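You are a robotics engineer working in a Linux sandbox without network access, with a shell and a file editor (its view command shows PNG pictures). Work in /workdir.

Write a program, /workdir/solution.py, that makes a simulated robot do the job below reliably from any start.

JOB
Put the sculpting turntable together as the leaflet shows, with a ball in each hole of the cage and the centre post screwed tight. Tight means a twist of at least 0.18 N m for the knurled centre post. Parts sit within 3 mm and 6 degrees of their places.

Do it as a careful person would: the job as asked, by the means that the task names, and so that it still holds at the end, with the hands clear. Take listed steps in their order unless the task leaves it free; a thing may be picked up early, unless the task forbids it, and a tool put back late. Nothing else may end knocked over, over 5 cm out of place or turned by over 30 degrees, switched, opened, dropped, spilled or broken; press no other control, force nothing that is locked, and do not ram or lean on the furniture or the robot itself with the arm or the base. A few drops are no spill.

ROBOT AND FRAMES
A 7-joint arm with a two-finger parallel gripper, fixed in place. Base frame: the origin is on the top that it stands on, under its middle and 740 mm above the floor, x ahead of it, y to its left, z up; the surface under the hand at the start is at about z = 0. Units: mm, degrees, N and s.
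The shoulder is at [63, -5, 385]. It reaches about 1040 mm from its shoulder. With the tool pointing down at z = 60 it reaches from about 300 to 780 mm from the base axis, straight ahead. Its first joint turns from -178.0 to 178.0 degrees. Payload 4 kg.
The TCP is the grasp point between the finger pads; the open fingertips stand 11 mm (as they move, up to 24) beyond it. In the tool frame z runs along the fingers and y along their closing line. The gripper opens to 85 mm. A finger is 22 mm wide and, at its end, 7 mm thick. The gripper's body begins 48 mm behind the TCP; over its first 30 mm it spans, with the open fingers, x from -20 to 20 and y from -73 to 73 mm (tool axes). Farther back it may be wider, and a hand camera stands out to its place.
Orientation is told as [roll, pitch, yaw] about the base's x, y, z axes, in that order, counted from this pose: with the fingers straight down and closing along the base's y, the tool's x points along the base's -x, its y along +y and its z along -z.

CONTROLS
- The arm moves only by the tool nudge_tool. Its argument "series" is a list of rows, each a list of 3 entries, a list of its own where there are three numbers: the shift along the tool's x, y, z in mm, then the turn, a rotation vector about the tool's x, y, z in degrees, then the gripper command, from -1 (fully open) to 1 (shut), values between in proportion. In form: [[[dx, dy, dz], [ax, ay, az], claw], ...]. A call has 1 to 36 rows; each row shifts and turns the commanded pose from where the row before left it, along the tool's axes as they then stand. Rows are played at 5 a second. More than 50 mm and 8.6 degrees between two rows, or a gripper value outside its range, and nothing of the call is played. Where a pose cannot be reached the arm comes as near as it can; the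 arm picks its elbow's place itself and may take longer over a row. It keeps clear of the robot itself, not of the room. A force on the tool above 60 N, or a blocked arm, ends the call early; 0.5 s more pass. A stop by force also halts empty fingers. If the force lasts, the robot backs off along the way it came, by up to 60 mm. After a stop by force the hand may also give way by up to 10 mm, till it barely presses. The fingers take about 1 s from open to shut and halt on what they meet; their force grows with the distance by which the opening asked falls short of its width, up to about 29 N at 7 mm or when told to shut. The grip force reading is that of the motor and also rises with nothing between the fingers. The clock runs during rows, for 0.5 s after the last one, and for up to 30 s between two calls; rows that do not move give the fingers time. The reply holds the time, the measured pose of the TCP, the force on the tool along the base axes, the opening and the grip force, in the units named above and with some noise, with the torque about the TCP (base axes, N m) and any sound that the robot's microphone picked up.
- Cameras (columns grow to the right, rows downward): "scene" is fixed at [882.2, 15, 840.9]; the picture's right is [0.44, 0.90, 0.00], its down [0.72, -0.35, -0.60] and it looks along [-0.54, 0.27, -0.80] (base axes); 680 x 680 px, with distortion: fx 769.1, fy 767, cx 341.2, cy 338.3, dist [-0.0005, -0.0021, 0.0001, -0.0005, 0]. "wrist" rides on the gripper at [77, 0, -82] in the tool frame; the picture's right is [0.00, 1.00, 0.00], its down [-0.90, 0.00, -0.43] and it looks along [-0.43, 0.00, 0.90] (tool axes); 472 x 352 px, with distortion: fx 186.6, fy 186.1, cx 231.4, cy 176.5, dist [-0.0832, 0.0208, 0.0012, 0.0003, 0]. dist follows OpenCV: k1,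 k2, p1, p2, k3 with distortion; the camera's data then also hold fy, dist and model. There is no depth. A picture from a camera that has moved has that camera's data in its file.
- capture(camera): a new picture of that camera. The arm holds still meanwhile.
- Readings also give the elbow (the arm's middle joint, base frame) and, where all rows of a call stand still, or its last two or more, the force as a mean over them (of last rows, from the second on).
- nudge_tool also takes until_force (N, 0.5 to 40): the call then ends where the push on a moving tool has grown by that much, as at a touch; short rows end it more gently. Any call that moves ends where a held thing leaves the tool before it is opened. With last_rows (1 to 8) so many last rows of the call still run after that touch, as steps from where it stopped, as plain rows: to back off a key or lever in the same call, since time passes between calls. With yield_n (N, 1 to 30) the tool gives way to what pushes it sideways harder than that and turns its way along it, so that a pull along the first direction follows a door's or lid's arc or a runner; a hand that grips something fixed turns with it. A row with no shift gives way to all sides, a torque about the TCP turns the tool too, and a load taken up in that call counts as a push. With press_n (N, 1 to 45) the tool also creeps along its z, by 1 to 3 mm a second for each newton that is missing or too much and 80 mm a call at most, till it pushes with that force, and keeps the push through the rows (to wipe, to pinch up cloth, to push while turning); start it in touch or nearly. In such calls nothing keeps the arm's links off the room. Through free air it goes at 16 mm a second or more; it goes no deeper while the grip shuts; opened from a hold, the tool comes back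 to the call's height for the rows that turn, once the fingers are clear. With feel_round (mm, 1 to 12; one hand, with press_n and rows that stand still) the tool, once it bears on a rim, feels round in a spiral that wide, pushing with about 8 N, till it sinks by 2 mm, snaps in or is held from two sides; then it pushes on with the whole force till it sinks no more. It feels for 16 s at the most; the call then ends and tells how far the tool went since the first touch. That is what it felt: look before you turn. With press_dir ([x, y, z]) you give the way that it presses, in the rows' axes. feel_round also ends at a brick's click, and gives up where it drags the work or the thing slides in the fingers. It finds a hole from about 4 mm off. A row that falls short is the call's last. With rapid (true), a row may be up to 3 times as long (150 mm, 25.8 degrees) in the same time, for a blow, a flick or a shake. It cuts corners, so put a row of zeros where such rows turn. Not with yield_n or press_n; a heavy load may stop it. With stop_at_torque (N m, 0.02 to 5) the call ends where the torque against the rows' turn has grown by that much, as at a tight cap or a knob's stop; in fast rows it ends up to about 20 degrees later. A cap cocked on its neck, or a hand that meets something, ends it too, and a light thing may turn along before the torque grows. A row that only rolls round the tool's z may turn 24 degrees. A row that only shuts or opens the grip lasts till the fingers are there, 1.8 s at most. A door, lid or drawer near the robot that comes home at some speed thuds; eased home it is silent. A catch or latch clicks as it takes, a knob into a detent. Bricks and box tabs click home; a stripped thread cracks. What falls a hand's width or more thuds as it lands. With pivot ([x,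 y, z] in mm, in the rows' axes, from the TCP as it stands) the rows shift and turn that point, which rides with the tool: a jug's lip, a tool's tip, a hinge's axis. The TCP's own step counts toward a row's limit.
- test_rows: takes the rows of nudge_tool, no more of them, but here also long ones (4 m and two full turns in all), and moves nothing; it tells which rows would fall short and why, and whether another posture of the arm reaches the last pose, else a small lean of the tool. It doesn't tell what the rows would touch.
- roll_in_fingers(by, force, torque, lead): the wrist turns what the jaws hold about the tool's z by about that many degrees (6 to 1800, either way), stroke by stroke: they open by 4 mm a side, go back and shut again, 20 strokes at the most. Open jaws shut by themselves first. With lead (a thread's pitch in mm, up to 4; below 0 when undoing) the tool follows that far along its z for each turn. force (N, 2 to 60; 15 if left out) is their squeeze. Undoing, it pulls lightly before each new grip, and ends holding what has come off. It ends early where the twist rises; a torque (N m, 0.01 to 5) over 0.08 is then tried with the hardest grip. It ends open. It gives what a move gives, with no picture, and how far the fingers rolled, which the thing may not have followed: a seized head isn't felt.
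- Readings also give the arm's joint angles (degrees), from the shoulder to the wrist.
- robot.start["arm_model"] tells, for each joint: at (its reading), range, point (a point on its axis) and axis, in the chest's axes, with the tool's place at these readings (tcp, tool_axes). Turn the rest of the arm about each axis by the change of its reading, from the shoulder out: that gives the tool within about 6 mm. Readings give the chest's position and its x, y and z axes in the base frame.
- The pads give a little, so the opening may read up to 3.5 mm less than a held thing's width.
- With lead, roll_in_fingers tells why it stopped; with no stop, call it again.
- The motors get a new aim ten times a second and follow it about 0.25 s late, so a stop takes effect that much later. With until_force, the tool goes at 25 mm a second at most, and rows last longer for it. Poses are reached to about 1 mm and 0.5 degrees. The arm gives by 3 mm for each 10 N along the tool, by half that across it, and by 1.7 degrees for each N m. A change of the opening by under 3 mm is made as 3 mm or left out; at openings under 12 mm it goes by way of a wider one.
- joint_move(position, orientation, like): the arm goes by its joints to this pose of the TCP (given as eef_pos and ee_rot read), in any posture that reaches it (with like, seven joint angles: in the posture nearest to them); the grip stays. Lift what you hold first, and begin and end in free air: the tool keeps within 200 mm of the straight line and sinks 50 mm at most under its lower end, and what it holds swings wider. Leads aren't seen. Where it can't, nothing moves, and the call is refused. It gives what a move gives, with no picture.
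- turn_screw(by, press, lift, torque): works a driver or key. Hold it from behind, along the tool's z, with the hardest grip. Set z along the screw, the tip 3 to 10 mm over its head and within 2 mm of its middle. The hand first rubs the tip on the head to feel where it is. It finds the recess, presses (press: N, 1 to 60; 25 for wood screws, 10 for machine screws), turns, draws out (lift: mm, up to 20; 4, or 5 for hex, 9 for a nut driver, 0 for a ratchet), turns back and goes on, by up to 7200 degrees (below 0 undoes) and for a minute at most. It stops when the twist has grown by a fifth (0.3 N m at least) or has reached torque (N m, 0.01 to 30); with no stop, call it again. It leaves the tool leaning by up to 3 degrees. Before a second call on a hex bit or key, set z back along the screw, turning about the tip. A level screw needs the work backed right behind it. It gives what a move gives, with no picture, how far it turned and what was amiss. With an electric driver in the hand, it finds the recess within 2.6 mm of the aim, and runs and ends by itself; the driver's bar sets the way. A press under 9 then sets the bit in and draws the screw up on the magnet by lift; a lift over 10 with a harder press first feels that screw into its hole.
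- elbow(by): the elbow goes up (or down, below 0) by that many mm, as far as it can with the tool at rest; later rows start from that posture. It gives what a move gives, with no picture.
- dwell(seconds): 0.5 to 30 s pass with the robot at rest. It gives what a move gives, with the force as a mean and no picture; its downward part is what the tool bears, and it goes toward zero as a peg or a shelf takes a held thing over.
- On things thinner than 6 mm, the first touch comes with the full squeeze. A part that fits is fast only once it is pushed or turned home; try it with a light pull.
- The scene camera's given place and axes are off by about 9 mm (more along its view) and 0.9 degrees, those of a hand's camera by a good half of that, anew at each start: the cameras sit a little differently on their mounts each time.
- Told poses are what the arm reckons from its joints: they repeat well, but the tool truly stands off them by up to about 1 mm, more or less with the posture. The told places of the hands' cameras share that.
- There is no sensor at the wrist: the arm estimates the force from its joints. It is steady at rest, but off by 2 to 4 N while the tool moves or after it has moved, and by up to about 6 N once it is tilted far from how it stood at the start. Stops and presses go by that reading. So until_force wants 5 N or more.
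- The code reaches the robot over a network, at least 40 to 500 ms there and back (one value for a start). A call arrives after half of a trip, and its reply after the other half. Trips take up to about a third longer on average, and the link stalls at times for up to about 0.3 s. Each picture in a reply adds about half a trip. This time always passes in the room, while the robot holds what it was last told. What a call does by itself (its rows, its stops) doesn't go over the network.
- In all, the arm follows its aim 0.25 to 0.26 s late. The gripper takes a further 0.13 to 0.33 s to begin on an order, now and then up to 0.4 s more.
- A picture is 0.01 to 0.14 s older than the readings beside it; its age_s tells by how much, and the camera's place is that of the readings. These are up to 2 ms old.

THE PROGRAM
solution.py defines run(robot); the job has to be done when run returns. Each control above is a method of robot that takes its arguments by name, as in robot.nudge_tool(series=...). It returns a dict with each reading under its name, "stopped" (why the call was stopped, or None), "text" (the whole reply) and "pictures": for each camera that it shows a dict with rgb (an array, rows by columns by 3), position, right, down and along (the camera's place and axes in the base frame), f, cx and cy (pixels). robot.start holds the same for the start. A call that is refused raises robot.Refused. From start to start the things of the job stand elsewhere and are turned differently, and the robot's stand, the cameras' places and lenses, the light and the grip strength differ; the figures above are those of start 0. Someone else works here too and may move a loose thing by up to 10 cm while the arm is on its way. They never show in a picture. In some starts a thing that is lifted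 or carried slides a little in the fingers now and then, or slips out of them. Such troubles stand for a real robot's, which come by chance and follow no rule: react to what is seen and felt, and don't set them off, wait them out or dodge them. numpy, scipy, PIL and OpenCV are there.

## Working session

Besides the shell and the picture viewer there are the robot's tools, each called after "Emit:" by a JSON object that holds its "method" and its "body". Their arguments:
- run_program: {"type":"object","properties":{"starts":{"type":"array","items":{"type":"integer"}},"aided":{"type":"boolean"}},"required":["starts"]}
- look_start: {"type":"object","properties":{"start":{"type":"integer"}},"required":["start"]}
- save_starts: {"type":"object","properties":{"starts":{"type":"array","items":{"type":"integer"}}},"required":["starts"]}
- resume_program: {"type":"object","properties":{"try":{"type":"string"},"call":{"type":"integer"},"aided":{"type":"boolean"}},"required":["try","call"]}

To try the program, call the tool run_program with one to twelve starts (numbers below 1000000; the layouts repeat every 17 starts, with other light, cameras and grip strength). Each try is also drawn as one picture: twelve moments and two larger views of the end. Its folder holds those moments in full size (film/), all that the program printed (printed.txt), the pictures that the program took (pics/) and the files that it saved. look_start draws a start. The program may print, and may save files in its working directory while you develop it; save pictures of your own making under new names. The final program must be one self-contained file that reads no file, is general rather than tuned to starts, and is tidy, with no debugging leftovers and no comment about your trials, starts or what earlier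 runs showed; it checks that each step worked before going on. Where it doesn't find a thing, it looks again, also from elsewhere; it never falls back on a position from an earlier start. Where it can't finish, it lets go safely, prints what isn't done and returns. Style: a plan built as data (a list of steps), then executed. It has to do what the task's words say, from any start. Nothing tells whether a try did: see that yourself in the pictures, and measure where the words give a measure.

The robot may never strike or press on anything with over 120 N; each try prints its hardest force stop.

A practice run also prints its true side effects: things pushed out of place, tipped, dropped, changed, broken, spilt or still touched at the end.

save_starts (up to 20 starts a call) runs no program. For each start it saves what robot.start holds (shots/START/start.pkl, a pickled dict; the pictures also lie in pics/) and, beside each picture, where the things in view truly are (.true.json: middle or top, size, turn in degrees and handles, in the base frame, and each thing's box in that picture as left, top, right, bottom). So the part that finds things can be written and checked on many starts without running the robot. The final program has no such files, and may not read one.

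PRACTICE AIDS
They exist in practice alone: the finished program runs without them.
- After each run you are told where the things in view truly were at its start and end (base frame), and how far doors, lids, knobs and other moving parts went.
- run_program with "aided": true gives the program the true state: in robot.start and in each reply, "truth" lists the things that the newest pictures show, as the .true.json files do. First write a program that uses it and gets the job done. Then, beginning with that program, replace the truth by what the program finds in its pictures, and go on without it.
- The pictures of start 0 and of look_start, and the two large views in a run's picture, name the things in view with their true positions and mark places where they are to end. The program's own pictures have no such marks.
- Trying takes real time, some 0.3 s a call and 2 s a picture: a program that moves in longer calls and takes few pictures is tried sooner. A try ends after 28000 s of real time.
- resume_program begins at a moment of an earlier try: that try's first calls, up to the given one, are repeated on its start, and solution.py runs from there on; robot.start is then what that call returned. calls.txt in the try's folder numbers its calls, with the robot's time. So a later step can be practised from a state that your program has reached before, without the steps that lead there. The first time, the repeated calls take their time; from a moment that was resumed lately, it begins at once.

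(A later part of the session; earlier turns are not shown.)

```bash
cd /workdir; ls; wc -l src/*; cat src/1_core.py
```

```text
__pycache__
build.py
collect.py
data.py
dev.py
devlib.py
drops.json
fix0.npy
foot.py
geo1.py
geo2.py
geo3.py
lg.sh
lib0.py
mounts.pkl
pics
pr.sh
runs
shots
show.py
sm.sh
solution.py
src
src_017
src_018
src_023
start0
t0.py
t1.py
t10.py
t11.py
t12.py
t13.py
t14.py
t15.py
t16.py
t17.py
t18.py
t19.py
t2.py
t20.py
t21.py
t3.py
t4.py
t5.py
t6.py
t7.py
t8.py
t9.py
vis0.py
  351 src/1_core.py
  616 src/2_see.py
  707 src/3_job.py
 1674 total
"""Assembles the sculpting turntable: cage, six balls, plate, bush, centre post.

Units are mm, degrees and N; places are in the robot's base frame.
"""
from collections import Counter
from dataclasses import dataclass, replace
from itertools import product
from typing import Callable

import cv2
import numpy as np
from scipy.optimize import least_squares
from scipy.spatial.transform import Rotation

# The robot.
ARM_AXIS = np.array([60.0, 0.0])
SHOULDER = np.array([60.0, 0.0, 385.0])
WRIST_BACK = 310.0                  # from the TCP to the wrist joint
WRIST_REACH = (246.0, 722.0)        # from the shoulder to the wrist joint
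MAX_TWIST = 145.0                   # how far the hand is turned from the middle of its range
FULL_OPEN = 85.2
TWIST_SCATTER = 0.25                # N m: how far a single reading of the torque may be off
UP = np.array([0.0, 0.0, 1.0])
ORIGIN = np.zeros(3)


class Trouble(Exception):
    """A step did not work out; it may be tried again."""


class Lost(Trouble):
    """The part is no longer between the fingers."""


# ---------------------------------------------------------------- geometry

def wrap(angle):
    return (angle + 180.0) % 360.0 - 180.0


def unit(angle):
    """The level unit vector at this heading."""
    a = np.radians(angle)
    return np.stack([np.cos(a), np.sin(a), np.zeros_like(a)], -1)


def heading(vector):
    return float(np.degrees(np.arctan2(vector[1], vector[0])))


def at(point, z):
    return np.array([point[0], point[1], z], float)


def gap(a, b):
    """The distance of two points as seen from above."""
    return float(np.hypot(a[0] - b[0], a[1] - b[1]))


def turn(axis, angle):
    return Rotation.from_euler(axis, angle, degrees=True).as_matrix()


def bearing(point):
    return heading(point[:2] - ARM_AXIS)


def yaw_for(point, twist):
    """The yaw that the hand has over this point when it is twisted by so much."""
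    return wrap(bearing(point) + twist - 180.0)


def tip_reach(opening):
    """How far the fingertips stand beyond the TCP."""
    return -32.0 + np.sqrt(56.4 ** 2 - (opening / 2 - 6.0) ** 2)


@dataclass
class Pose:
    """A pose of the TCP: fingers down, turned by yaw, then leaned about their closing line."""
    p: np.ndarray
    yaw: float
    lean: float = 0.0

    @property
    def axes(self):
        return turn("z", self.yaw) @ np.diag([-1.0, 1.0, -1.0]) @ turn("y", self.lean)

    @property
    def twist(self):
        return wrap(180.0 + self.yaw - bearing(self.p))

    @property
    def reachable(self):
        wrist = self.p - WRIST_BACK * self.axes[:, 2]
        return (WRIST_REACH[0] <= np.linalg.norm(wrist - SHOULDER) <= WRIST_REACH[1]
                and abs(self.twist) <= MAX_TWIST)

    def shifted(self, by):
        return replace(self, p=self.p + by)

    def level(self, z):
        return replace(self, p=at(self.p, z))

    def backed(self, by):
        """This pose, drawn back along the fingers."""
        return self.shifted(-by * self.axes[:, 2])


def way(start, goal, speed, last_joint=None):
    """Poses from the start to the goal, five a second, swinging round the arm's own axis."""
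    ends = np.array([[gap(q.p, ARM_AXIS), bearing(q.p), q.p[2], q.twist, q.lean]
                     for q in (start, goal)])
    if abs(wrap(goal.twist - start.twist)) < 20.0:
        ends[0, 3] = goal.twist - wrap(goal.twist - start.twist)
    elif last_joint is not None:
        ends[0, 3] = last_joint + wrap(start.twist - last_joint)
    span = ends[1] - ends[0]
    length = np.linalg.norm([span[0], np.radians(span[1]) * ends[:, 0].max(), span[2]])
    angle = np.hypot(span[1] + span[3], span[4])
    count = int(np.ceil(max(5.0 * length / speed, angle / min(8.0, 3.0 + speed / 30), 1)))
    steps = np.ones(count) if count < 4 else np.r_[0.3, 0.7, np.ones(count - 2), 0.7, 0.3]
    poses = []
    for share in np.cumsum(steps) / steps.sum():
        radius, swing, z, twist, lean = ends[0] + share * span
        poses.append(Pose(at(ARM_AXIS, z) + radius * unit(swing), swing + twist - 180.0, lean))
    return poses


# ---------------------------------------------------------------- the arm

class Arm:
    """Moves the hand by poses and keeps its newest readings."""

    def __init__(self, robot):
        self.robot = robot
        self.state = robot.start
        self.asked = FULL_OPEN          # the opening asked of the fingers
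        self.load = None                # the width of what they hold
        self.aim_p, self.aim_axes = self.p, self.axes

    @property
    def p(self):
        return np.array(self.state["eef_pos"], float)

    @property
    def axes(self):
        return turn("xyz", self.state["ee_rot"]) @ np.diag([-1.0, 1.0, -1.0])

    @property
    def opening(self):
        return self.state["opening"]

    @property
    def claw(self):
        return float(np.clip(1.0 - 2.0 * self.asked / FULL_OPEN, -1.0, 1.0))

    @property
    def pose(self):
        """The commanded pose, as near as the readings tell it."""
        x, y, z = self.aim_axes.T
        return Pose(self.aim_p.copy(), wrap(heading(y) - 90.0),
                    float(np.degrees(np.arctan2(x[2], -z[2]))))

    @property
    def tangled(self):
        """Whether the elbow has swung far round or the wrist has flipped over."""
        _, _, swing, _, roll, bend, _ = np.abs(self.state["joint angles"])
        return abs(self.pose.lean) < 25.0 and (swing > 70.0 or (roll > 100.0 and bend > 20.0))

    def take_reply(self, reply, in_free_air=False):
        """Notes a reply. In free air the readings only trim the commanded pose: they scatter."""
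        self.state = reply
        share = 0.4 if in_free_air and not reply["stopped"] else 1.0
        off = Rotation.from_matrix(self.aim_axes.T @ self.axes).as_rotvec()
        self.aim_p = self.aim_p + share * (self.p - self.aim_p)
        self.aim_axes = self.aim_axes @ Rotation.from_rotvec(share * off).as_matrix()
        DEV.reply(self)  #dev
        fallen = "left the tool" in (reply["stopped"] or "")
        if self.load and (fallen or self.opening < 0.6 * self.load):
            self.load = None
            raise Lost("the part slipped out of the fingers")
        return reply["stopped"]

    def wait(self, seconds):
        self.take_reply(self.robot.dwell(seconds=seconds), True)

    def untangle(self):
        """Takes up the plain posture, with the hand staying where it is."""
        plain = [bearing(self.p), 30.0, 0.0, 100.0, 0.0, 50.0, self.pose.twist]
        self.take_reply(self.robot.joint_move(position=self.p.tolist(),
                                              orientation=list(self.state["ee_rot"]), like=plain))

    def rows(self, poses):
        p, axes, rows = self.aim_p, self.aim_axes, []
        for pose in poses:
            spin = Rotation.from_matrix(axes.T @ pose.axes).as_rotvec(degrees=True)
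            rows.append([(axes.T @ (pose.p - p)).tolist(), spin.tolist(), self.claw])
            p, axes = pose.p, pose.axes
        return rows

    def play(self, poses, **options):
        """Runs through the poses; returns why the arm stopped early, or None."""
        for first in range(0, len(poses), 36):
            batch = poses[first:first + 36]
            reply = self.robot.nudge_tool(series=self.rows(batch), **options)
            self.aim_p, self.aim_axes = batch[-1].p, batch[-1].axes
            if self.take_reply(reply, np.linalg.norm(batch[-1].p - reply["eef_pos"]) < 3.0):
                return reply["stopped"]
        return None

    def move(self, goal, speed=220.0):
        """Goes to a pose through free air."""
        stopped = None
        for _ in range(4):
            askew = Rotation.from_matrix(self.axes.T @ goal.axes).magnitude()
            if np.linalg.norm(self.p - goal.p) < 2.5 and askew < 0.03:
                return
            if stopped and "force" in stopped:
                break
            stopped = self.play(way(self.pose, goal, speed, self.state["joint angles"][6]))
        raise Trouble(f"the hand did not get to {goal.p.round()}: {stopped}")

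    def settle(self, goal, within=0.5):
        """Trims the hand's place over a target."""
        self.move(goal, 60.0)
        for _ in range(4):
            if gap(self.p, goal.p) <= within:
                return
            self.play([goal])

    def feel(self, goal, speed=15.0, force=7.0):
        """Goes toward a pose till something is touched; returns how much of the way is left."""
        left = np.inf
        while True:
            stopped = self.play(way(self.pose, goal, speed), until_force=force)
            before, left = left, float(np.linalg.norm(goal.p - self.p))
            if not stopped or left < 3.5 or before - left < 1.5:
                return left

    def fingers(self, opening, shift=ORIGIN):
        """Opens or shuts the fingers, shifting the hand a little meanwhile."""
        if abs(opening - self.asked) < 1.0:
            return
        self.load, self.asked = None, opening
        self.play([self.pose.shifted(shift)] * (6 if shift.any() else 1))
        if opening > 0 and abs(self.opening - opening) > 4.0:
            self.wait(1.0)

    def grip(self, width):
        """Shuts the fingers on something of this width."""
        slack = min(4.5, 0.3 * width)
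        self.fingers(0.0)
        if abs(self.opening - width) > slack:
            self.wait(0.5)
        if abs(self.opening - width) > slack:
            raise Trouble(f"the fingers closed on {self.opening} mm, not on {width} mm")
        self.load = width

    def roll(self, angle, torque, lead):
        """Screws on what stands between the open fingers; returns why it stopped early, or None."""
        reply = self.robot.roll_in_fingers(by=angle, force=20.0, torque=torque, lead=lead)
        stopped = self.take_reply(reply)
        DEV.note("rolled", self.state["fingers rolled"], self.state["strokes"], stopped)  #dev
        self.asked = self.opening
        return stopped

    def wring(self, width, least):
        """Grips a knob and turns it clockwise in small steps till it is sure to bear some twist.

        Single readings scatter, so runs of them are set against a run with open fingers.
        Returns the twist, or None if the knob never bore that much.
        """
        def twist_at(angle):
            self.play([replace(start, yaw=start.yaw - angle)] * 3)
            return self.state["torque"][2]

        start, twists = self.pose, []
        idle = np.mean([twist_at(angle) for angle in range(2, 18, 2)])
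        self.grip(width)
        for angle in range(18, 100, 2):
            twists.append(twist_at(angle) - idle)
            DEV.note("wring", angle, round(twists[-1], 2), self.state["finger_force"])  #dev
            for count in range(4, len(twists) + 1):
                mean = float(np.mean(twists[-count:]))
                if mean - TWIST_SCATTER / np.sqrt(count) >= least:
                    return mean
        return None


# ---------------------------------------------------------------- pictures

class View:
    """A picture and its camera. mount corrects the camera's told place: a shift and a turn."""

    def __init__(self, picture, mount=np.zeros(6), hand=None):
        self.lens = picture
        self.image = cv2.GaussianBlur(picture["rgb"].astype(np.float32), (0, 0), 0.7)
        u, _, vt = np.linalg.svd(np.array([picture[k] for k in ("right", "down", "along")]).T)
        self.told = np.array(picture["position"], float), u @ vt
        self.hand = hand  #dev
        self.remount(mount)
        self.clear = np.zeros(self.image.shape[:2], np.uint8)
        self.clear[3:-3, 3:-3] = 1
        if hand:
            self.hide_hand(*hand)

    def remount(self, mount):
        origin, axes = self.told
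        self.origin = origin + axes @ mount[:3]
        self.axes = axes @ Rotation.from_rotvec(mount[3:], degrees=True).as_matrix()

    def project(self, points):
        lens = self.lens
        local = (np.asarray(points, float) - self.origin) @ self.axes
        depth = np.maximum(local[..., 2], 0.4 * np.hypot(local[..., 0], local[..., 1]) + 1e-6)
        x, y = local[..., 0] / depth, local[..., 1] / depth
        k1, k2, p1, p2, k3 = lens.get("dist", np.zeros(5))
        r2 = x * x + y * y
        bulge = 1 + r2 * (k1 + r2 * (k2 + r2 * k3))
        u = x * bulge + 2 * p1 * x * y + p2 * (r2 + 2 * x * x)
        v = y * bulge + p1 * (r2 + 2 * y * y) + 2 * p2 * x * y
        return np.stack([lens["f"] * u + lens["cx"],
                         lens.get("fy", lens["f"]) * v + lens["cy"]], -1) - 0.5

    def hide(self, points, margin=2):
        """Leaves out the part of the picture that a convex body with these corners covers."""
        hull = cv2.convexHull(np.round(self.project(points)).astype(np.int32))
        cv2.fillConvexPoly(self.clear, hull, 0)
        cv2.polylines(self.clear, [hull], True, 0, 2 * margin)

    def hide_hand(self, p, axes, opening):
        half, tip = opening / 2, tip_reach(opening)
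        pad = [(11, half, tip), (11, half + 8, tip), (11, half, tip - 38), (11, half + 16, tip - 38)]
        link = [(14, half - 2, tip - 38), (14, half + 32, tip - 34), (20, 0, -58), (20, 72, -70)]
        for outline in (pad, link):
            for side in (-1, 1):
                corners = [(front * x, side * y, z) for x, y, z in outline for front in (-1, 1)]
                self.hide(p + np.array(corners) @ axes.T)
        self.clear[290:] = 0

    def colours(self, pixels):
        pixels = pixels.astype(np.float32)
        return cv2.remap(self.image, pixels[..., 0], pixels[..., 1], cv2.INTER_CUBIC,
                         borderMode=cv2.BORDER_REPLICATE)

    def shows(self, pixels):
        column, row = np.round(pixels).astype(int).reshape(-1, 2).T
        rows, columns = self.clear.shape
        seen = self.clear[np.clip(row, 0, rows - 1), np.clip(column, 0, columns - 1)]
        return seen.reshape(pixels.shape[:-1]) > 0
```

```bash
cd /workdir; cat src/2_see.py | head -420
```

```text
def warmth(image):
    """Above zero for wood and bronze, near zero for steel and the table, below it for blue."""
    return np.log((image[..., 0].clip(0) + 8.0) / (image[..., 2].clip(0) + 8.0))


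def woodiness(image):
    warm = warmth(image)
    return np.clip((warm - 0.2) / 0.12, 0, 1) * np.clip((0.95 - warm) / 0.15, 0, 1)


def edge_field(image, step=1.0, faint=0.025):
    """Per point: how much of an edge there is, and its direction as a doubled angle."""
    tone = np.log(image.clip(0) + 40.0)
    dx, dy = (cv2.Sobel(tone, cv2.CV_32F, i, 1 - i) / (8.0 * step) for i in (1, 0))
    field = np.stack([dx * dx + dy * dy, dy * dy - dx * dx, -2 * dx * dy]).mean(-1)
    return np.moveaxis(field / (field[0] + faint ** 2), 0, -1)


def circle(centre, radius, count=72):
    """An outline: points and the directions in which it runs there."""
    angles = np.linspace(0.0, 360.0, count, endpoint=False)
    return centre + radius * unit(angles), unit(angles + 90.0)


def joined(*outlines):
    return tuple(np.vstack(column) for column in zip(*outlines))


class Chart:
    """What some views show on a level square round a point, as seen from above."""

    def __init__(self, views, centre, half, step=1.0):
        ticks = step * np.arange(-round(half / step), round(half / step) + 1)
        x, y = np.meshgrid(ticks, ticks)
        self.points = centre + np.stack([x, y, np.zeros_like(x)], -1)
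        self.step = step
        self.layers = []
        for view in views:
            pixels = view.project(self.points)
            shown = cv2.erode(view.shows(pixels).astype(np.float32), np.ones((3, 3)))
            self.layers.append((view.colours(pixels), shown))
        self.seen = sum(shown for _, shown in self.layers)
        self.edges = self.total(lambda image: edge_field(image, step))

    def total(self, measure):
        return sum((measure(image).T * shown.T).T for image, shown in self.layers)

    def weigh(self, values, kernel):
        return cv2.filter2D(values.astype(np.float32), -1, kernel.astype(np.float32),
                            borderType=cv2.BORDER_CONSTANT)

    def share(self, total, outer, inner=0.0):
        """The mean of a measure over a ring round each point."""
        ticks = self.step * np.arange(-int(outer / self.step), int(outer / self.step) + 1)
        radius = np.hypot(*np.meshgrid(ticks, ticks))
        ring = (radius >= inner) & (radius <= outer)
        return self.weigh(total, ring) / np.maximum(self.weigh(self.seen, ring), 0.4 * ring.sum())

    def match(self, outline):
        """How well the edges round each point follow an outline that is drawn round the origin."""
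        points, runs = outline
        size = int(np.abs(points[:, :2]).max() / self.step) + 3
        cells = np.round(points[:, :2] / self.step).astype(int) + size
        angle = 2 * np.arctan2(runs[:, 1], runs[:, 0])
        stencil = np.zeros((2 * size + 1, 2 * size + 1, 3), np.float32)
        np.add.at(stencil, (cells[:, 1], cells[:, 0]),
                  np.c_[np.ones_like(angle), np.cos(angle), np.sin(angle)])
        stencil = cv2.GaussianBlur(stencil, (0, 0), 0.7)
        fit = sum(self.weigh(self.edges[..., k], stencil[..., k]) for k in (1, 2))
        return fit / np.maximum(self.weigh(self.seen, stencil[..., 0]), 0.7 * len(points))

    def clutter(self, radius):
        """How thickly edges of all directions lie round each point; a single line counts little."""
        edges = [self.share(self.edges[..., k], radius) for k in range(3)]
        return edges[0] - np.hypot(edges[1], edges[2])

    def peaks(self, score, least, apart):
        """The scores and points that stand out, the best first."""
        score, found = score.copy(), []
        while score.max() >= least and len(found) < 12:
            best = np.unravel_index(score.argmax(), score.shape)
            found.append((float(score[best]), self.points[best]))
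            score[np.linalg.norm(self.points - self.points[best], axis=-1) < apart] = -1.0
        return found


def edges_near(view, outline, reach):
    """Looks across an outline, reach pixels to either side, for the strongest edge.

    Returns the edge's pixels, the directions of the search, where the outline is in view
    and where an edge was found.
    """
    points, runs = outline
    pixels = view.project(points)
    along = view.project(points + 0.1 * runs) - pixels
    across = along[:, ::-1] * (1, -1) / (np.linalg.norm(along, axis=1, keepdims=True) + 1e-9)
    offsets = np.arange(-reach - 0.5, reach + 0.51, 0.25)
    line = pixels[:, None] + offsets[None, :, None] * across[:, None]
    profile = view.colours(line)
    slope = np.linalg.norm(profile[:, 4:] - profile[:, :-4], axis=2)
    best = slope.argmax(1)
    inner = np.clip(best, 1, slope.shape[1] - 2)
    before, peak, after = (slope[np.arange(len(best)), inner + k] for k in (-1, 0, 1))
    offset = offsets[inner + 2] + 0.125 * (before - after) / np.minimum(before - 2 * peak + after, -1e-6)
    shown = view.shows(line).all(1) & runs.any(1)
    found = shown & (best == inner) & (peak > 6.0)
    return pixels + np.where(found, offset, 0.0)[:, None] * across, across, shown, found


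def fit(views, shape, guess, spread, reaches=(3, 2, 1.5), remount=False):
    """Adjusts some figures till their outline, shape(figures, eye), lies on the views' edges.

    spread tells how far each figure may be off at the most. With remount, the last six figures
    are the camera's mount. Returns the figures and the share of the outline that has an edge.
    """
    guess, spread = np.array(guess, float), np.array(spread, float)

    def outlines(change):
        figures = guess + change @ ways
        for view in views:
            if remount:
                view.remount(figures[-6:])
            yield view, shape(figures, view.origin)

    def misses(change):
        return [((view.project(points) - pixels) * across).sum(1)[found]
                for (view, (points, _)), (pixels, across, _, found) in zip(outlines(change), edges)]

    ways = np.diag(spread)[spread > 0]
    change = np.zeros(len(ways))
    for reach in reaches:
        edges = [edges_near(view, outline, reach) for view, outline in outlines(change)]
        change = least_squares(lambda c: np.concatenate(misses(c) + [0.5 * c]), change, bounds=(-1, 1),
                               loss="cauchy", f_scale=reach / 4.0, max_nfev=15).x
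    shown = sum(edge[2].sum() for edge in edges)
    whole = sum(runs.any(1).sum() for _, (_, runs) in outlines(change))
    hits = (np.abs(np.concatenate(misses(change))) < 0.8).sum()
    return guess + change @ ways, hits / max(shown, 0.35 * whole)


# ---------------------------------------------------------------- the parts
#
# A part's "lie" is six figures: the middle of its underside, the heading and the tilt of its
# axis, and its spin about that axis. Outlines are drawn in the part's own frame.

HOLE_CIRCLE = 46.0                  # the radius on which the cage's six holes lie
HEAD_RADIUS, HEAD_HEIGHT = 15.3, 13.5


def rim(height, radius, eye, count=72):
    """The top edge of a disc, as far as it stands out against what lies behind."""
    points, runs = circle(height * UP, radius, count)
    facing = ((points - height * UP) * (eye - points)).sum(1) / radius
    return points, runs * (facing < 0.25 * (eye[2] - height))[:, None]


def cage_holes(height, spin=0.0, count=12):
    return joined(*[circle(height * UP + HOLE_CIRCLE * unit(spin + 60.0 * k), 9.5, count)
                    for k in range(6)])


def foot_outline(eye):
    return circle(22.5 * UP, 62.25)


def cage_outline(eye):
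    return joined(rim(6.2, 63.3, eye), cage_holes(6.2))


def ball_outline(eye):
    """The bright cap in which a ball mirrors the room; the rest of it mirrors what it lies on."""
    return circle(14.0 * UP, 8.0, 24)


def plate_outline(eye):
    return joined(circle(20.0 * UP, 71.9), circle(20.0 * UP, 20.7, 24))


def bush_outline(eye):
    return joined(rim(22.5, 25.7, eye, 48), circle(22.5 * UP, 3.9, 12))


def post_outline(eye):
    far = np.hypot(eye[0], eye[1])
    out, side = unit(heading(eye)), unit(heading(eye) + 90.0)
    along = np.r_[np.linspace(1.5, 12.0, 6), np.linspace(19.0, 68.0, 24)]
    radius = np.interp(along, (HEAD_HEIGHT, 14.0, 60.0, 70.0), (HEAD_RADIUS, 4.6, 4.6, 2.5))[:, None]
    above = along - HEAD_HEIGHT
    hidden = (above > 0) & (above * (far - HEAD_RADIUS) < HEAD_RADIUS * (HEAD_HEIGHT - eye[2]))
    pieces = [(np.outer(along, UP) + radius * (sign * side + out * radius / far), np.outer(~hidden, UP))
              for sign in (-1, 1)]
    angles = np.arange(-180.0, 180.0, 15.0)
    for height, open_to in ((0.0, 180.0 if eye[2] < -15.0 else 90.0),
                            (HEAD_HEIGHT, 155.0 if eye[2] > 30.0 else 90.0)):
        pieces.append((height * UP + HEAD_RADIUS * unit(heading(eye) + angles),
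                       unit(heading(eye) + angles + 90.0) * (np.abs(angles) <= open_to)[:, None]))
    return joined(*pieces, (np.array([70.0 * UP] * 2), np.array([side] * 2)))


def glitter(view, centre):
    """How much fine detail there is round a point: a ball is full of reflections, a hole is smooth."""
    chart = Chart([view], centre, 5.0)
    x, y, _ = (chart.points - centre).reshape(-1, 3).T
    inside = np.hypot(x, y) <= 5.0
    tone = np.log(chart.layers[0][0].clip(0).mean(-1) + 40.0).ravel()[inside]
    smooth = np.c_[np.ones_like(x), x, y, x * x, x * y, y * y][inside]
    return float(np.std(tone - smooth @ np.linalg.lstsq(smooth, tone, rcond=None)[0]))


def foot_score(chart):
    """A smooth disc with a blue rim and wood all round."""
    blue = chart.share(chart.total(lambda image: np.clip((-warmth(image) - 0.1) / 0.15, 0, 1)), 72, 58)
    smooth = np.clip(1.3 - 2.2 * chart.share(chart.edges[..., 0], 54, 38) + 3.0 * blue, 0, 1)
    wood = np.clip(chart.share(chart.total(woodiness), 125, 85) / 0.6, 0, 1)
    return chart.match(circle(ORIGIN, 63.0, 180)) * smooth * wood


def cage_score(chart):
    holes = [chart.match(cage_holes(0.0, spin, 24)) for spin in np.arange(0.0, 60.0, 4.0)]
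    return np.minimum(chart.match(circle(ORIGIN, 63.3, 180)), np.max(holes, 0))


def ball_score(chart):
    bare = 1.0 - chart.share(chart.total(woodiness), 6)
    return chart.match(circle(ORIGIN, 8.0, 48)) * chart.share(chart.edges[..., 0], 6) * bare


def plate_score(chart):
    return np.minimum(chart.match(circle(ORIGIN, 71.9, 180)), chart.match(circle(ORIGIN, 20.7)))


def bush_score(chart):
    return np.minimum(chart.match(circle(ORIGIN, 25.7)), 1.3 * chart.match(circle(ORIGIN, 3.9, 24)))


def post_score(chart):
    """The knurled steel head, whichever way it is turned."""
    return chart.clutter(20) * (1.0 - chart.share(chart.total(woodiness), 7))


@dataclass(frozen=True)
class Grip:
    """How a part is taken."""
    width: float                # what the fingers read when they hold it
    opening: float              # their opening before and after
    along: float                # where their tips are, along the part's axis
    aside: float = 0.0          # how far the part's axis is from their middle


@dataclass(frozen=True)
class Part:
    name: str
    face: float                 # the height of the face by which it is known
    score: Callable             # how much each point of a chart looks like that face
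    least: float                # the least score that is worth a closer look
    outline: Callable
    sure: float                 # how well the outline has to fit
    bulk: tuple                 # upright columns round it: (place along its axis, radius, height)
    seat: float                 # the height of its underside in the turntable
    grip: Grip = None
    tilts: tuple = None         # the range of its tilt after a fall, in equally likely thirds

    @property
    def radius(self):
        return self.bulk[0][1]

    @property
    def height(self):
        return max(along + rise for along, _, rise in self.bulk)


FOOT = Part("foot", 22.5, foot_score, 0.5, foot_outline, 0.5,
            ((0, 68, 22.5), (0, 14, 39), (0, 5, 72)), 12.0)
CAGE = Part("cage", 6.2, cage_score, 0.35, cage_outline, 0.42,
            ((0, 63, 6.2), (0, 21, 16)), 34.3, Grip(43.0, 54.0, 9.0), (0, 10, 16, 25))
BALL = Part("ball", 14.0, ball_score, 0.33, ball_outline, 0.52,
            ((0, 9.5, 19),), 34.5, Grip(18.8, 32.0, 5.0))
PLATE = Part("plate", 20.0, plate_score, 0.45, plate_outline, 0.5,
             ((0, 72, 20),), 43.3, Grip(53.2, 64.0, 10.5, 44.3), (0, 10, 18, 30))
BUSH = Part("bush", 22.5, bush_score, 0.5, bush_outline, 0.5,
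            ((0, 26, 22.5),), 51.4, Grip(50.2, 64.0, 13.0), (0, 20, 45, 65))
POST = Part("post", 10.0, post_score, 0.3, post_outline, 0.4,
            ((7, 17, 16), (30, 10, 6), (50, 10, 6), (65, 7, 5)), 73.0, Grip(30.8, 46.0, 3.0),
            (30, 90, 100, 115))
DISCS = (CAGE, PLATE, BUSH)
PIN_GRIP, NARROW_PIN_GRIP = Grip(10.0, 28.0, 33.0), Grip(10.0, 20.0, 33.0)
SIDE_HEAD_GRIP, FACE_HEAD_GRIP = Grip(30.8, 42.0, 6.5), Grip(15.5, 30.0, 8.0)
PLATE_SHIFT = (4.2, 20.0)           # so far off the axis, the plate has shifted and not the foot
PLAY = {"foot": 0.0, "cage": 1.0, "plate": 4.2, "bush": 0.0}    # how far off the axis each may sit

# How far the figures of a lie may be off.
LEVEL = (10, 10, 0, 0, 0, 10)
LYING = (10, 10, 2, 15, 7, 0)
STILL_LYING = (10, 10, 0, 10, 0, 0)
RAISED = (10, 10, 10, 0, 0, 0)
ON_STUD = (0.7, 0.7, 10, 0, 0, 0)


def lie_at(point, z, course=0.0, tilt=0.0, spin=0.0):
    return np.array([point[0], point[1], z, course, tilt, spin], float)


def frame(lie):
    return turn("ZYZ", lie[..., 3:])


def on_axis(lie, along):
    return lie[:3] + along * frame(lie)[:, 2]


def upright(lie):
    return abs(lie[4]) < 45.0


def drawn(part, lie, eye):
    axes = frame(lie)
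    points, runs = part.outline((eye - lie[:3]) @ axes)
    return lie[:3] + points @ axes.T, runs @ axes.T


def cast(outline, eye, centre):
    """An outline as it appears from the eye on the level plane through a centre."""
    def shadow(points):
        return eye + (points - eye) * (eye[2] - centre[2]) / (eye[2] - points[:, 2:]) - centre

    points, runs = (column[outline[1].any(1)] for column in outline)
    return shadow(points), shadow(points + 0.1 * runs) - shadow(points)


def locate(part, views, guesses, slack, spread=None):
    """The lie of a part near the likeliest of some guesses, and how well it fits, from 0 to 1."""
    centre = at(guesses[0], guesses[0][2] + part.face)
    step = 1.5 if len(guesses) > 20 else 1.0
    charts = [Chart([view], centre, slack + 100.0, step) for view in views]
    points = charts[0].points
    near = np.linalg.norm(points - centre, axis=-1) <= slack
    best, lie = -1.0, guesses[0]
    for guess in guesses:
        score = sum(chart.match(cast(drawn(part, guess, view.origin), view.origin, centre))
                    for chart, view in zip(charts, views))[near] / len(views)
        if score.max() > best:
            best, lie = score.max(), guess + np.r_[points[near][score.argmax()] - centre, 0, 0, 0]
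    if spread is None:
        spread = LEVEL if upright(lie) else LYING
    lie, share = fit(views, lambda figures, eye: drawn(part, figures, eye), lie, spread)
    DEV.lie(part.name, lie, best, share)  #dev
    return lie, float(np.sqrt(max(best, 0.0) * share))


def leaning(figures):
    """Lies from a place, a tilt that is given as a level vector, and a turn about the vertical."""
    x, y, z, tilt_x, tilt_y, yaw = np.moveaxis(figures, -1, 0)
    course = np.degrees(np.arctan2(tilt_y, tilt_x))
    return np.stack([x, y, z, course, np.hypot(tilt_x, tilt_y), yaw - course], -1)


def agreement(view, outline, lies, blur):
    """For many lies at once: how well the view's edges follow an outline, and how much of it shows.

    What a single straight edge could account for does not count.
    """
    field = edge_field(view.image, faint=0.035)
    field[..., 0] = 1.0
    field = cv2.GaussianBlur(field * view.clear[..., None], (0, 0), blur)
    results = []
    for batch in np.array_split(lies, 1 + len(lies) // 4000):
        points, runs = (column @ frame(batch).transpose(0, 2, 1) for column in outline)
        pixels = view.project(batch[:, None, :3] + points)
        along = (view.project(batch[:, None, :3] + points + 0.1 * runs) - pixels) @ (1.0, 1.0j)
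        doubled = np.exp(2.0j * np.angle(along))
        shown, cosine, sine = np.moveaxis(
            cv2.remap(field, pixels.astype(np.float32), None, cv2.INTER_LINEAR), -1, 0)
        follows = cosine * doubled.real + sine * doubled.imag
        results.append([follows.mean(1) - np.abs((follows * doubled).mean(1)), shown.mean(1)])
    return np.concatenate(results, axis=1)


def size_up(part, views, landings):
    """The lie of a part that has fallen, however it leans, and how well it fits, from 0 to 1.

    landings are very many ways in which it may have come to rest; the best are bettered by trial.
    """
    def rate(figures, count, blur):
        few = [column[::max(len(column) // count, 1)] for column in outline]
        follows, shown = sum(agreement(view, few, leaning(figures), blur) for view in views)
        return follows / np.maximum(shown, 0.6 * len(views))

    typical = np.array([0.0, 0.0, 0.0, 0.0, 100.0 * (part is POST), 0.0])
    points, runs = part.outline(300.0 * UP @ frame(typical))
    outline = points[runs.any(1)], runs[runs.any(1)]
    seeds = []
    for figures in landings[np.argsort(-rate(landings, 40, 2.0))[:3000]]:
        if len(seeds) < 40 and all(gap(figures, seed) > 9.0 for seed in seeds):
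            seeds.append(figures)
    seeds, chance = np.array(seeds), np.random.default_rng(0)
    steps = np.array([4.0, 4.0, 4.0, 300.0 / part.radius, 300.0 / part.radius, 12.0]).clip(0, 12)
    for scale in np.geomspace(1.0, 0.25, 14):
        size = (len(seeds), 50, 6)
        trials = seeds[:, None] + scale * steps * chance.normal(size=size) * (chance.random(size) < 0.6)
        trials[:, 0] = seeds
        scores = rate(trials.reshape(-1, 6), 72, 0.6 + 1.4 * scale).reshape(size[:2])
        kept = np.argsort(-scores.max(1))[:max(len(seeds) - 3, 6)]
        seeds, scores = trials[kept, scores.argmax(1)[kept]], scores.max(1)[kept]
    results = []
    for seed, score in zip(seeds, scores):
        figures, share = fit(views, lambda figures, eye: drawn(part, leaning(figures), eye), seed,
                             (6, 6, 6, 8, 8, 8 * (part is CAGE)))
        DEV.lie(part.name, leaning(figures), score, share)  #dev
        results.append((leaning(figures), float(np.sqrt(max(score, 0.0) * share))))
    return max(results, key=lambda result: result[1])


# ---------------------------------------------------------------- the bench

BOARD_HALF, BOARD_TOP = np.array([310.0, 150.0]), 12.0
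TRAY_MIDDLE, TRAY_HALF, TRAY_TOP = np.array([180.0, -75.0]), np.array([67.0, 45.0]), 24.0
LEAFLET_FOOT, LEAFLET_SLOPE, LEAFLET_HALF, LEAFLET_BACK = 168.0, 62.0, 280.0, 320.0
STAND_MIDDLE, STAND_HALF, STAND_TOP = np.array([25.0, 42.0]), np.array([108.0, 176.0]), 105.0
```

```bash
cd /workdir; cat src/2_see.py | tail -n +421
```

```text
def board_outline(figures, eye):
    corners = np.array([[1, 1, 0], [-1, 1, 0], [-1, -1, 0], [1, -1, 0]]) * np.r_[BOARD_HALF, 0.0]
    corners = at(figures, BOARD_TOP) + corners @ turn("z", figures[2]).T
    return joined(*[(np.linspace(a, b, 32)[1:-1], np.tile((b - a) / np.linalg.norm(b - a), (30, 1)))
                    for a, b in zip(corners, np.roll(corners, 1, 0))])


def hand_spheres(opening):
    """The hand and the wrist as rows of x, y, z and radius, in the tool frame."""
    half, tip = opening / 2, tip_reach(opening)
    finger = [(x, half + 3.5, tip - 4, 4) for x in (-7, 0, 7)]
    finger += [(x, half + out, tip - back, radius) for x in (-5, 5)
               for out, back, radius in ((5, 15, 6), (6, 27, 7), (11, 40, 10))]
    finger += [(0, half + 18, tip - 52, 18), (0, 52, -62, 26), (0, 20, -62, 26), (62, 22, -149, 36)]
    middle = [(80, 0, -93, 33), (48, 0, -95, 30), (-44, 0, -98, 33)]
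    wrist = [(0, 0, z, 55) for z in range(-120, -400, -40)]
    return np.array(finger + [(x, -y, z, r) for x, y, z, r in finger] + middle + wrist, float)


class Bench:
    """The board's own frame, with y toward the leaflet, and what is known to stand where."""

    def __init__(self, views, foot, loose=()):
        chart = Chart(views, at(foot, BOARD_TOP), 480.0, 2.0)
        wood = chart.total(woodiness) > 0.5 * chart.seen
        wood = cv2.morphologyEx(wood.astype(np.uint8), cv2.MORPH_OPEN, np.ones((4, 4)))
        _, patches, sizes, _ = cv2.connectedComponentsWithStats(wood)
        if len(sizes) < 2:
            raise Trouble("the board is not in sight")
        patch = chart.points[patches == 1 + sizes[1:, cv2.CC_STAT_AREA].argmax()]
        middle, (length, width), angle = cv2.minAreaRect(patch[:, :2].astype(np.float32))
        guess = [*middle, angle if length > width else angle + 90.0]
        figures, share = fit(views, board_outline, guess, (20, 20, 4), (6, 4, 2.5, 1.5))
        DEV.note("board", np.round(guess, 1), length, width, figures.round(1), share)  #dev
        if share < 0.35:
            raise Trouble("the board's edges are not clear")
        self.middle, self.axes = at(figures, 0.0), turn("z", figures[2])
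        x, y = np.moveaxis(self.local(chart.points), -1, 0)
        light = chart.total(lambda image: image.mean(-1))
        beside = [(np.abs(x) < 150.0) & (np.abs(side * y - 250.0) < 50.0) for side in (1, -1)]
        if np.argmax([light[strip].sum() / (chart.seen[strip].sum() + 1.0) for strip in beside]):
            self.axes = self.axes @ turn("z", 180.0)
        self.loose = list(loose)        # the parts that lie about, each with its lie
        self.built = [(FOOT, foot)]     # those that are in the turntable

    def local(self, points):
        return ((points - self.middle) @ self.axes)[..., :2]

    def point(self, x, y):
        point = self.middle + self.axes @ np.array([x, y, 0.0])
        return at(point, self.ground(point))

    def ground(self, points, margin=0.0):
        """The height of the table, the board or its tray, each taken wider by the margin."""
        local = self.local(points)
        on_board = (np.abs(local) < BOARD_HALF + margin).all(-1)
        on_tray = (np.abs(local - TRAY_MIDDLE) < TRAY_HALF + margin).all(-1)
        return np.maximum(BOARD_TOP * on_board, TRAY_TOP * on_tray)

    def top(self, points, but):
        """The height of what lies under points: the ground, or one of the parts but one."""
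        tops = [(np.linalg.norm(points[:, :2] - lie[:2], axis=1) < part.radius) * (lie[2] + part.face)
                for part, lie in self.loose + self.built if part is not but]
        return np.max(tops + [self.ground(points)], 0)

    def askew(self, part, lie):
        """Whether a disc leans, or is perched on something."""
        return part in DISCS and (lie[4] > 4.0 or lie[2] > self.ground(lie[:3], 6.0) + 4.0)

    def room(self, points, but=None):
        """How far points are from the leaflet, the robot's stand and the parts but one."""
        x, y = np.moveaxis(self.local(points), -1, 0)
        z, slope = points[..., 2], np.radians(LEAFLET_SLOPE)
        leaflet = np.maximum((LEAFLET_FOOT - y) * np.sin(slope) + z * np.cos(slope),
                             np.abs(x) - LEAFLET_HALF)
        stand = np.maximum((np.abs(points[..., :2] - STAND_MIDDLE) - STAND_HALF).max(-1), z - STAND_TOP)
        rooms = [leaflet, LEAFLET_BACK - y, stand]
        for part, lie in self.loose + self.built:
            for along, radius, rise in part.bulk if part is not but or part is FOOT else ():
                base = on_axis(lie, along)
                aside = np.linalg.norm(points[..., :2] - base[:2], axis=-1)
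                rooms.append(np.maximum(aside - radius, z - base[2] - rise))
        return np.min(rooms, 0)

    def hand_room(self, pose, opening, but=None):
        """How far each piece of the hand is from everything."""
        spheres = hand_spheres(opening)
        points = pose.p + spheres[:, :3] @ pose.axes.T
        return np.minimum(self.room(points, but), points[:, 2] - self.ground(points, 4.0)) - spheres[:, 3]

    def way_out(self, part, lie):
        """The shift that lifts a part clear: along the stud, or from under the plate's rim."""
        off, far = at(lie - self.axis, 0.0), gap(lie, self.axis)
        if far < PLATE_SHIFT[1]:
            return 25.0 * UP - 0.7 * off
        if part in (BUSH, POST) and PLATE.radius < far < 110.0:
            return 25.0 * UP + 12.0 * off / far
        return 25.0 * UP

    def lies(self, part):
        """Where loose parts of this kind were last seen."""
        return [lie for other, lie in self.loose if other is part]

    def forget(self, part, near):
        """Strikes out the loose part of this kind that was nearest to a point."""
        kind = [k for k, (other, _) in enumerate(self.loose) if other is part]
        if kind:
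            del self.loose[min(kind, key=lambda k: gap(self.loose[k][1], near))]

    @property
    def axis(self):
        """The foot's lie, which is that of the turntable's axis."""
        return self.built[0][1]

    def placed(self, part):
        """The lie of a part of the turntable."""
        for other, lie in self.built:
            if other is part:
                return lie
        raise Trouble(f"the {part.name} is not in its place")

    def take_out(self, part):
        self.built = [entry for entry in self.built if entry[0] is not part]

    def astray(self, part, lie):
        """Whether the plate has shifted on the balls; till the bush is in, only the stud stops it."""
        free = part is PLATE and all(other is not BUSH for other, _ in self.built)
        return free and PLATE_SHIFT[0] < gap(lie, self.axis) < PLATE_SHIFT[1]

    def top_seen(self, index, lie):
        """Notes where a part of the turntable was seen. The rest follow it, but for its play."""
        part, old = self.built[index]
        off = (lie - self.axis)[:2]
        shift = (lie - old)[:2] if gap(lie, old) > 6.0 else off * max(
            1.0 - PLAY[part.name] / (np.linalg.norm(off) + 1e-9), 0.0)
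        self.built = [(other, place + np.r_[shift, 0, 0, 0, 0]) for other, place in self.built]
        self.built[index] = (part, lie)

    def guesses(self, part, point):
        """The ways in which a loose part may lie at a point."""
        if part is CAGE:
            return [lie_at(point, point[2], spin=spin) for spin in np.arange(0.0, 60.0, 4.0)]
        if part is not POST:
            return [lie_at(point, point[2])]
        levels = {float(self.ground(point, margin)) for margin in (-25.0, 25.0)}
        return [lie_at(point, level + 17.0, course, tilt) for level in sorted(levels)
                for tilt in ((88.0, 101.0, 113.0) if level else (88.0, 101.0))
                for course in np.arange(0.0, 360.0, 7.5)] + [lie_at(point, level) for level in levels]

    def landings(self, part, centre, count=150000):
        """Very many ways in which a part may have come to rest near a point, for leaning().

        It stands on the ground with its low edge, or is perched on another part.
        A disc most likely leans away from the turntable.
        """
        far, side, swing, steep, spin, rise = np.random.default_rng(0).random((6, count))
        places = at(centre, 0.0) + 135.0 * np.sqrt(far)[:, None] * unit(360.0 * side)
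        x, y, _ = (places - self.axis[:3]).T
        swing = (2.0 * swing - 1.0) ** (1 if part is POST else 3)
        course = np.degrees(np.arctan2(y, x)) + 180.0 * swing
        tilt = np.interp(steep, np.linspace(0.0, 1.0, 4), part.tilts)
        lift = part.radius * np.sin(np.radians(tilt))
        places[:, 2] = np.maximum(self.ground(places + part.radius * unit(course)) + lift,
                                  self.top(places, part) + lift * (1.0 if part is POST else rise))
        yaw = course + 60.0 * spin * (part is CAGE)
        return np.c_[places, tilt[:, None] * unit(course)[:, :2], yaw]

    def sightings(self, part, views, centre, half):
        """Where the views seem to show a loose part of this kind, the clearest first."""
        found = []
        levels = {BALL: (-2.5 + TRAY_TOP, BOARD_TOP, 0.0), POST: (BOARD_TOP,)}.get(part, (BOARD_TOP, 0.0))
        for level in levels:
            chart = Chart(views, at(centre, level + part.face), half, 1.0 if part is BALL else 1.5)
            points = chart.points * (1, 1, 0)
            free = self.room(points, part) > (22.0 if part is POST else 0.5 * part.radius)
            if part is not POST:
                free &= (self.ground(points, 6.0) >= level) & (self.ground(points, -6.0) <= level + 3.0)
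            found += [(score, at(point, level)) for score, point
                      in chart.peaks(part.score(chart) * free, part.least, part.radius + 10.0)]
        kept = []
        for score, point in sorted(found, key=lambda sighting: -sighting[0]):
            if all(gap(point, other) > part.radius + 10.0 for other in kept):
                kept.append(point)
                DEV.note("sighting", part.name, point.round(), round(score, 2))  #dev
        return kept

    def spot(self, part, views, centre, half, strictness=1.0):
        """The loose parts of this kind that the views show: how well each fits, and its lie."""
        found = []
        for point in self.sightings(part, views, centre, half)[:8 if part is BALL else 2]:
            lie, sure = locate(part, views, self.guesses(part, point), 25.0 if part is POST else 4.0)
            if sure > strictness * part.sure:
                found.append((sure, lie))
        return sorted(found, key=lambda entry: -entry[0])
```

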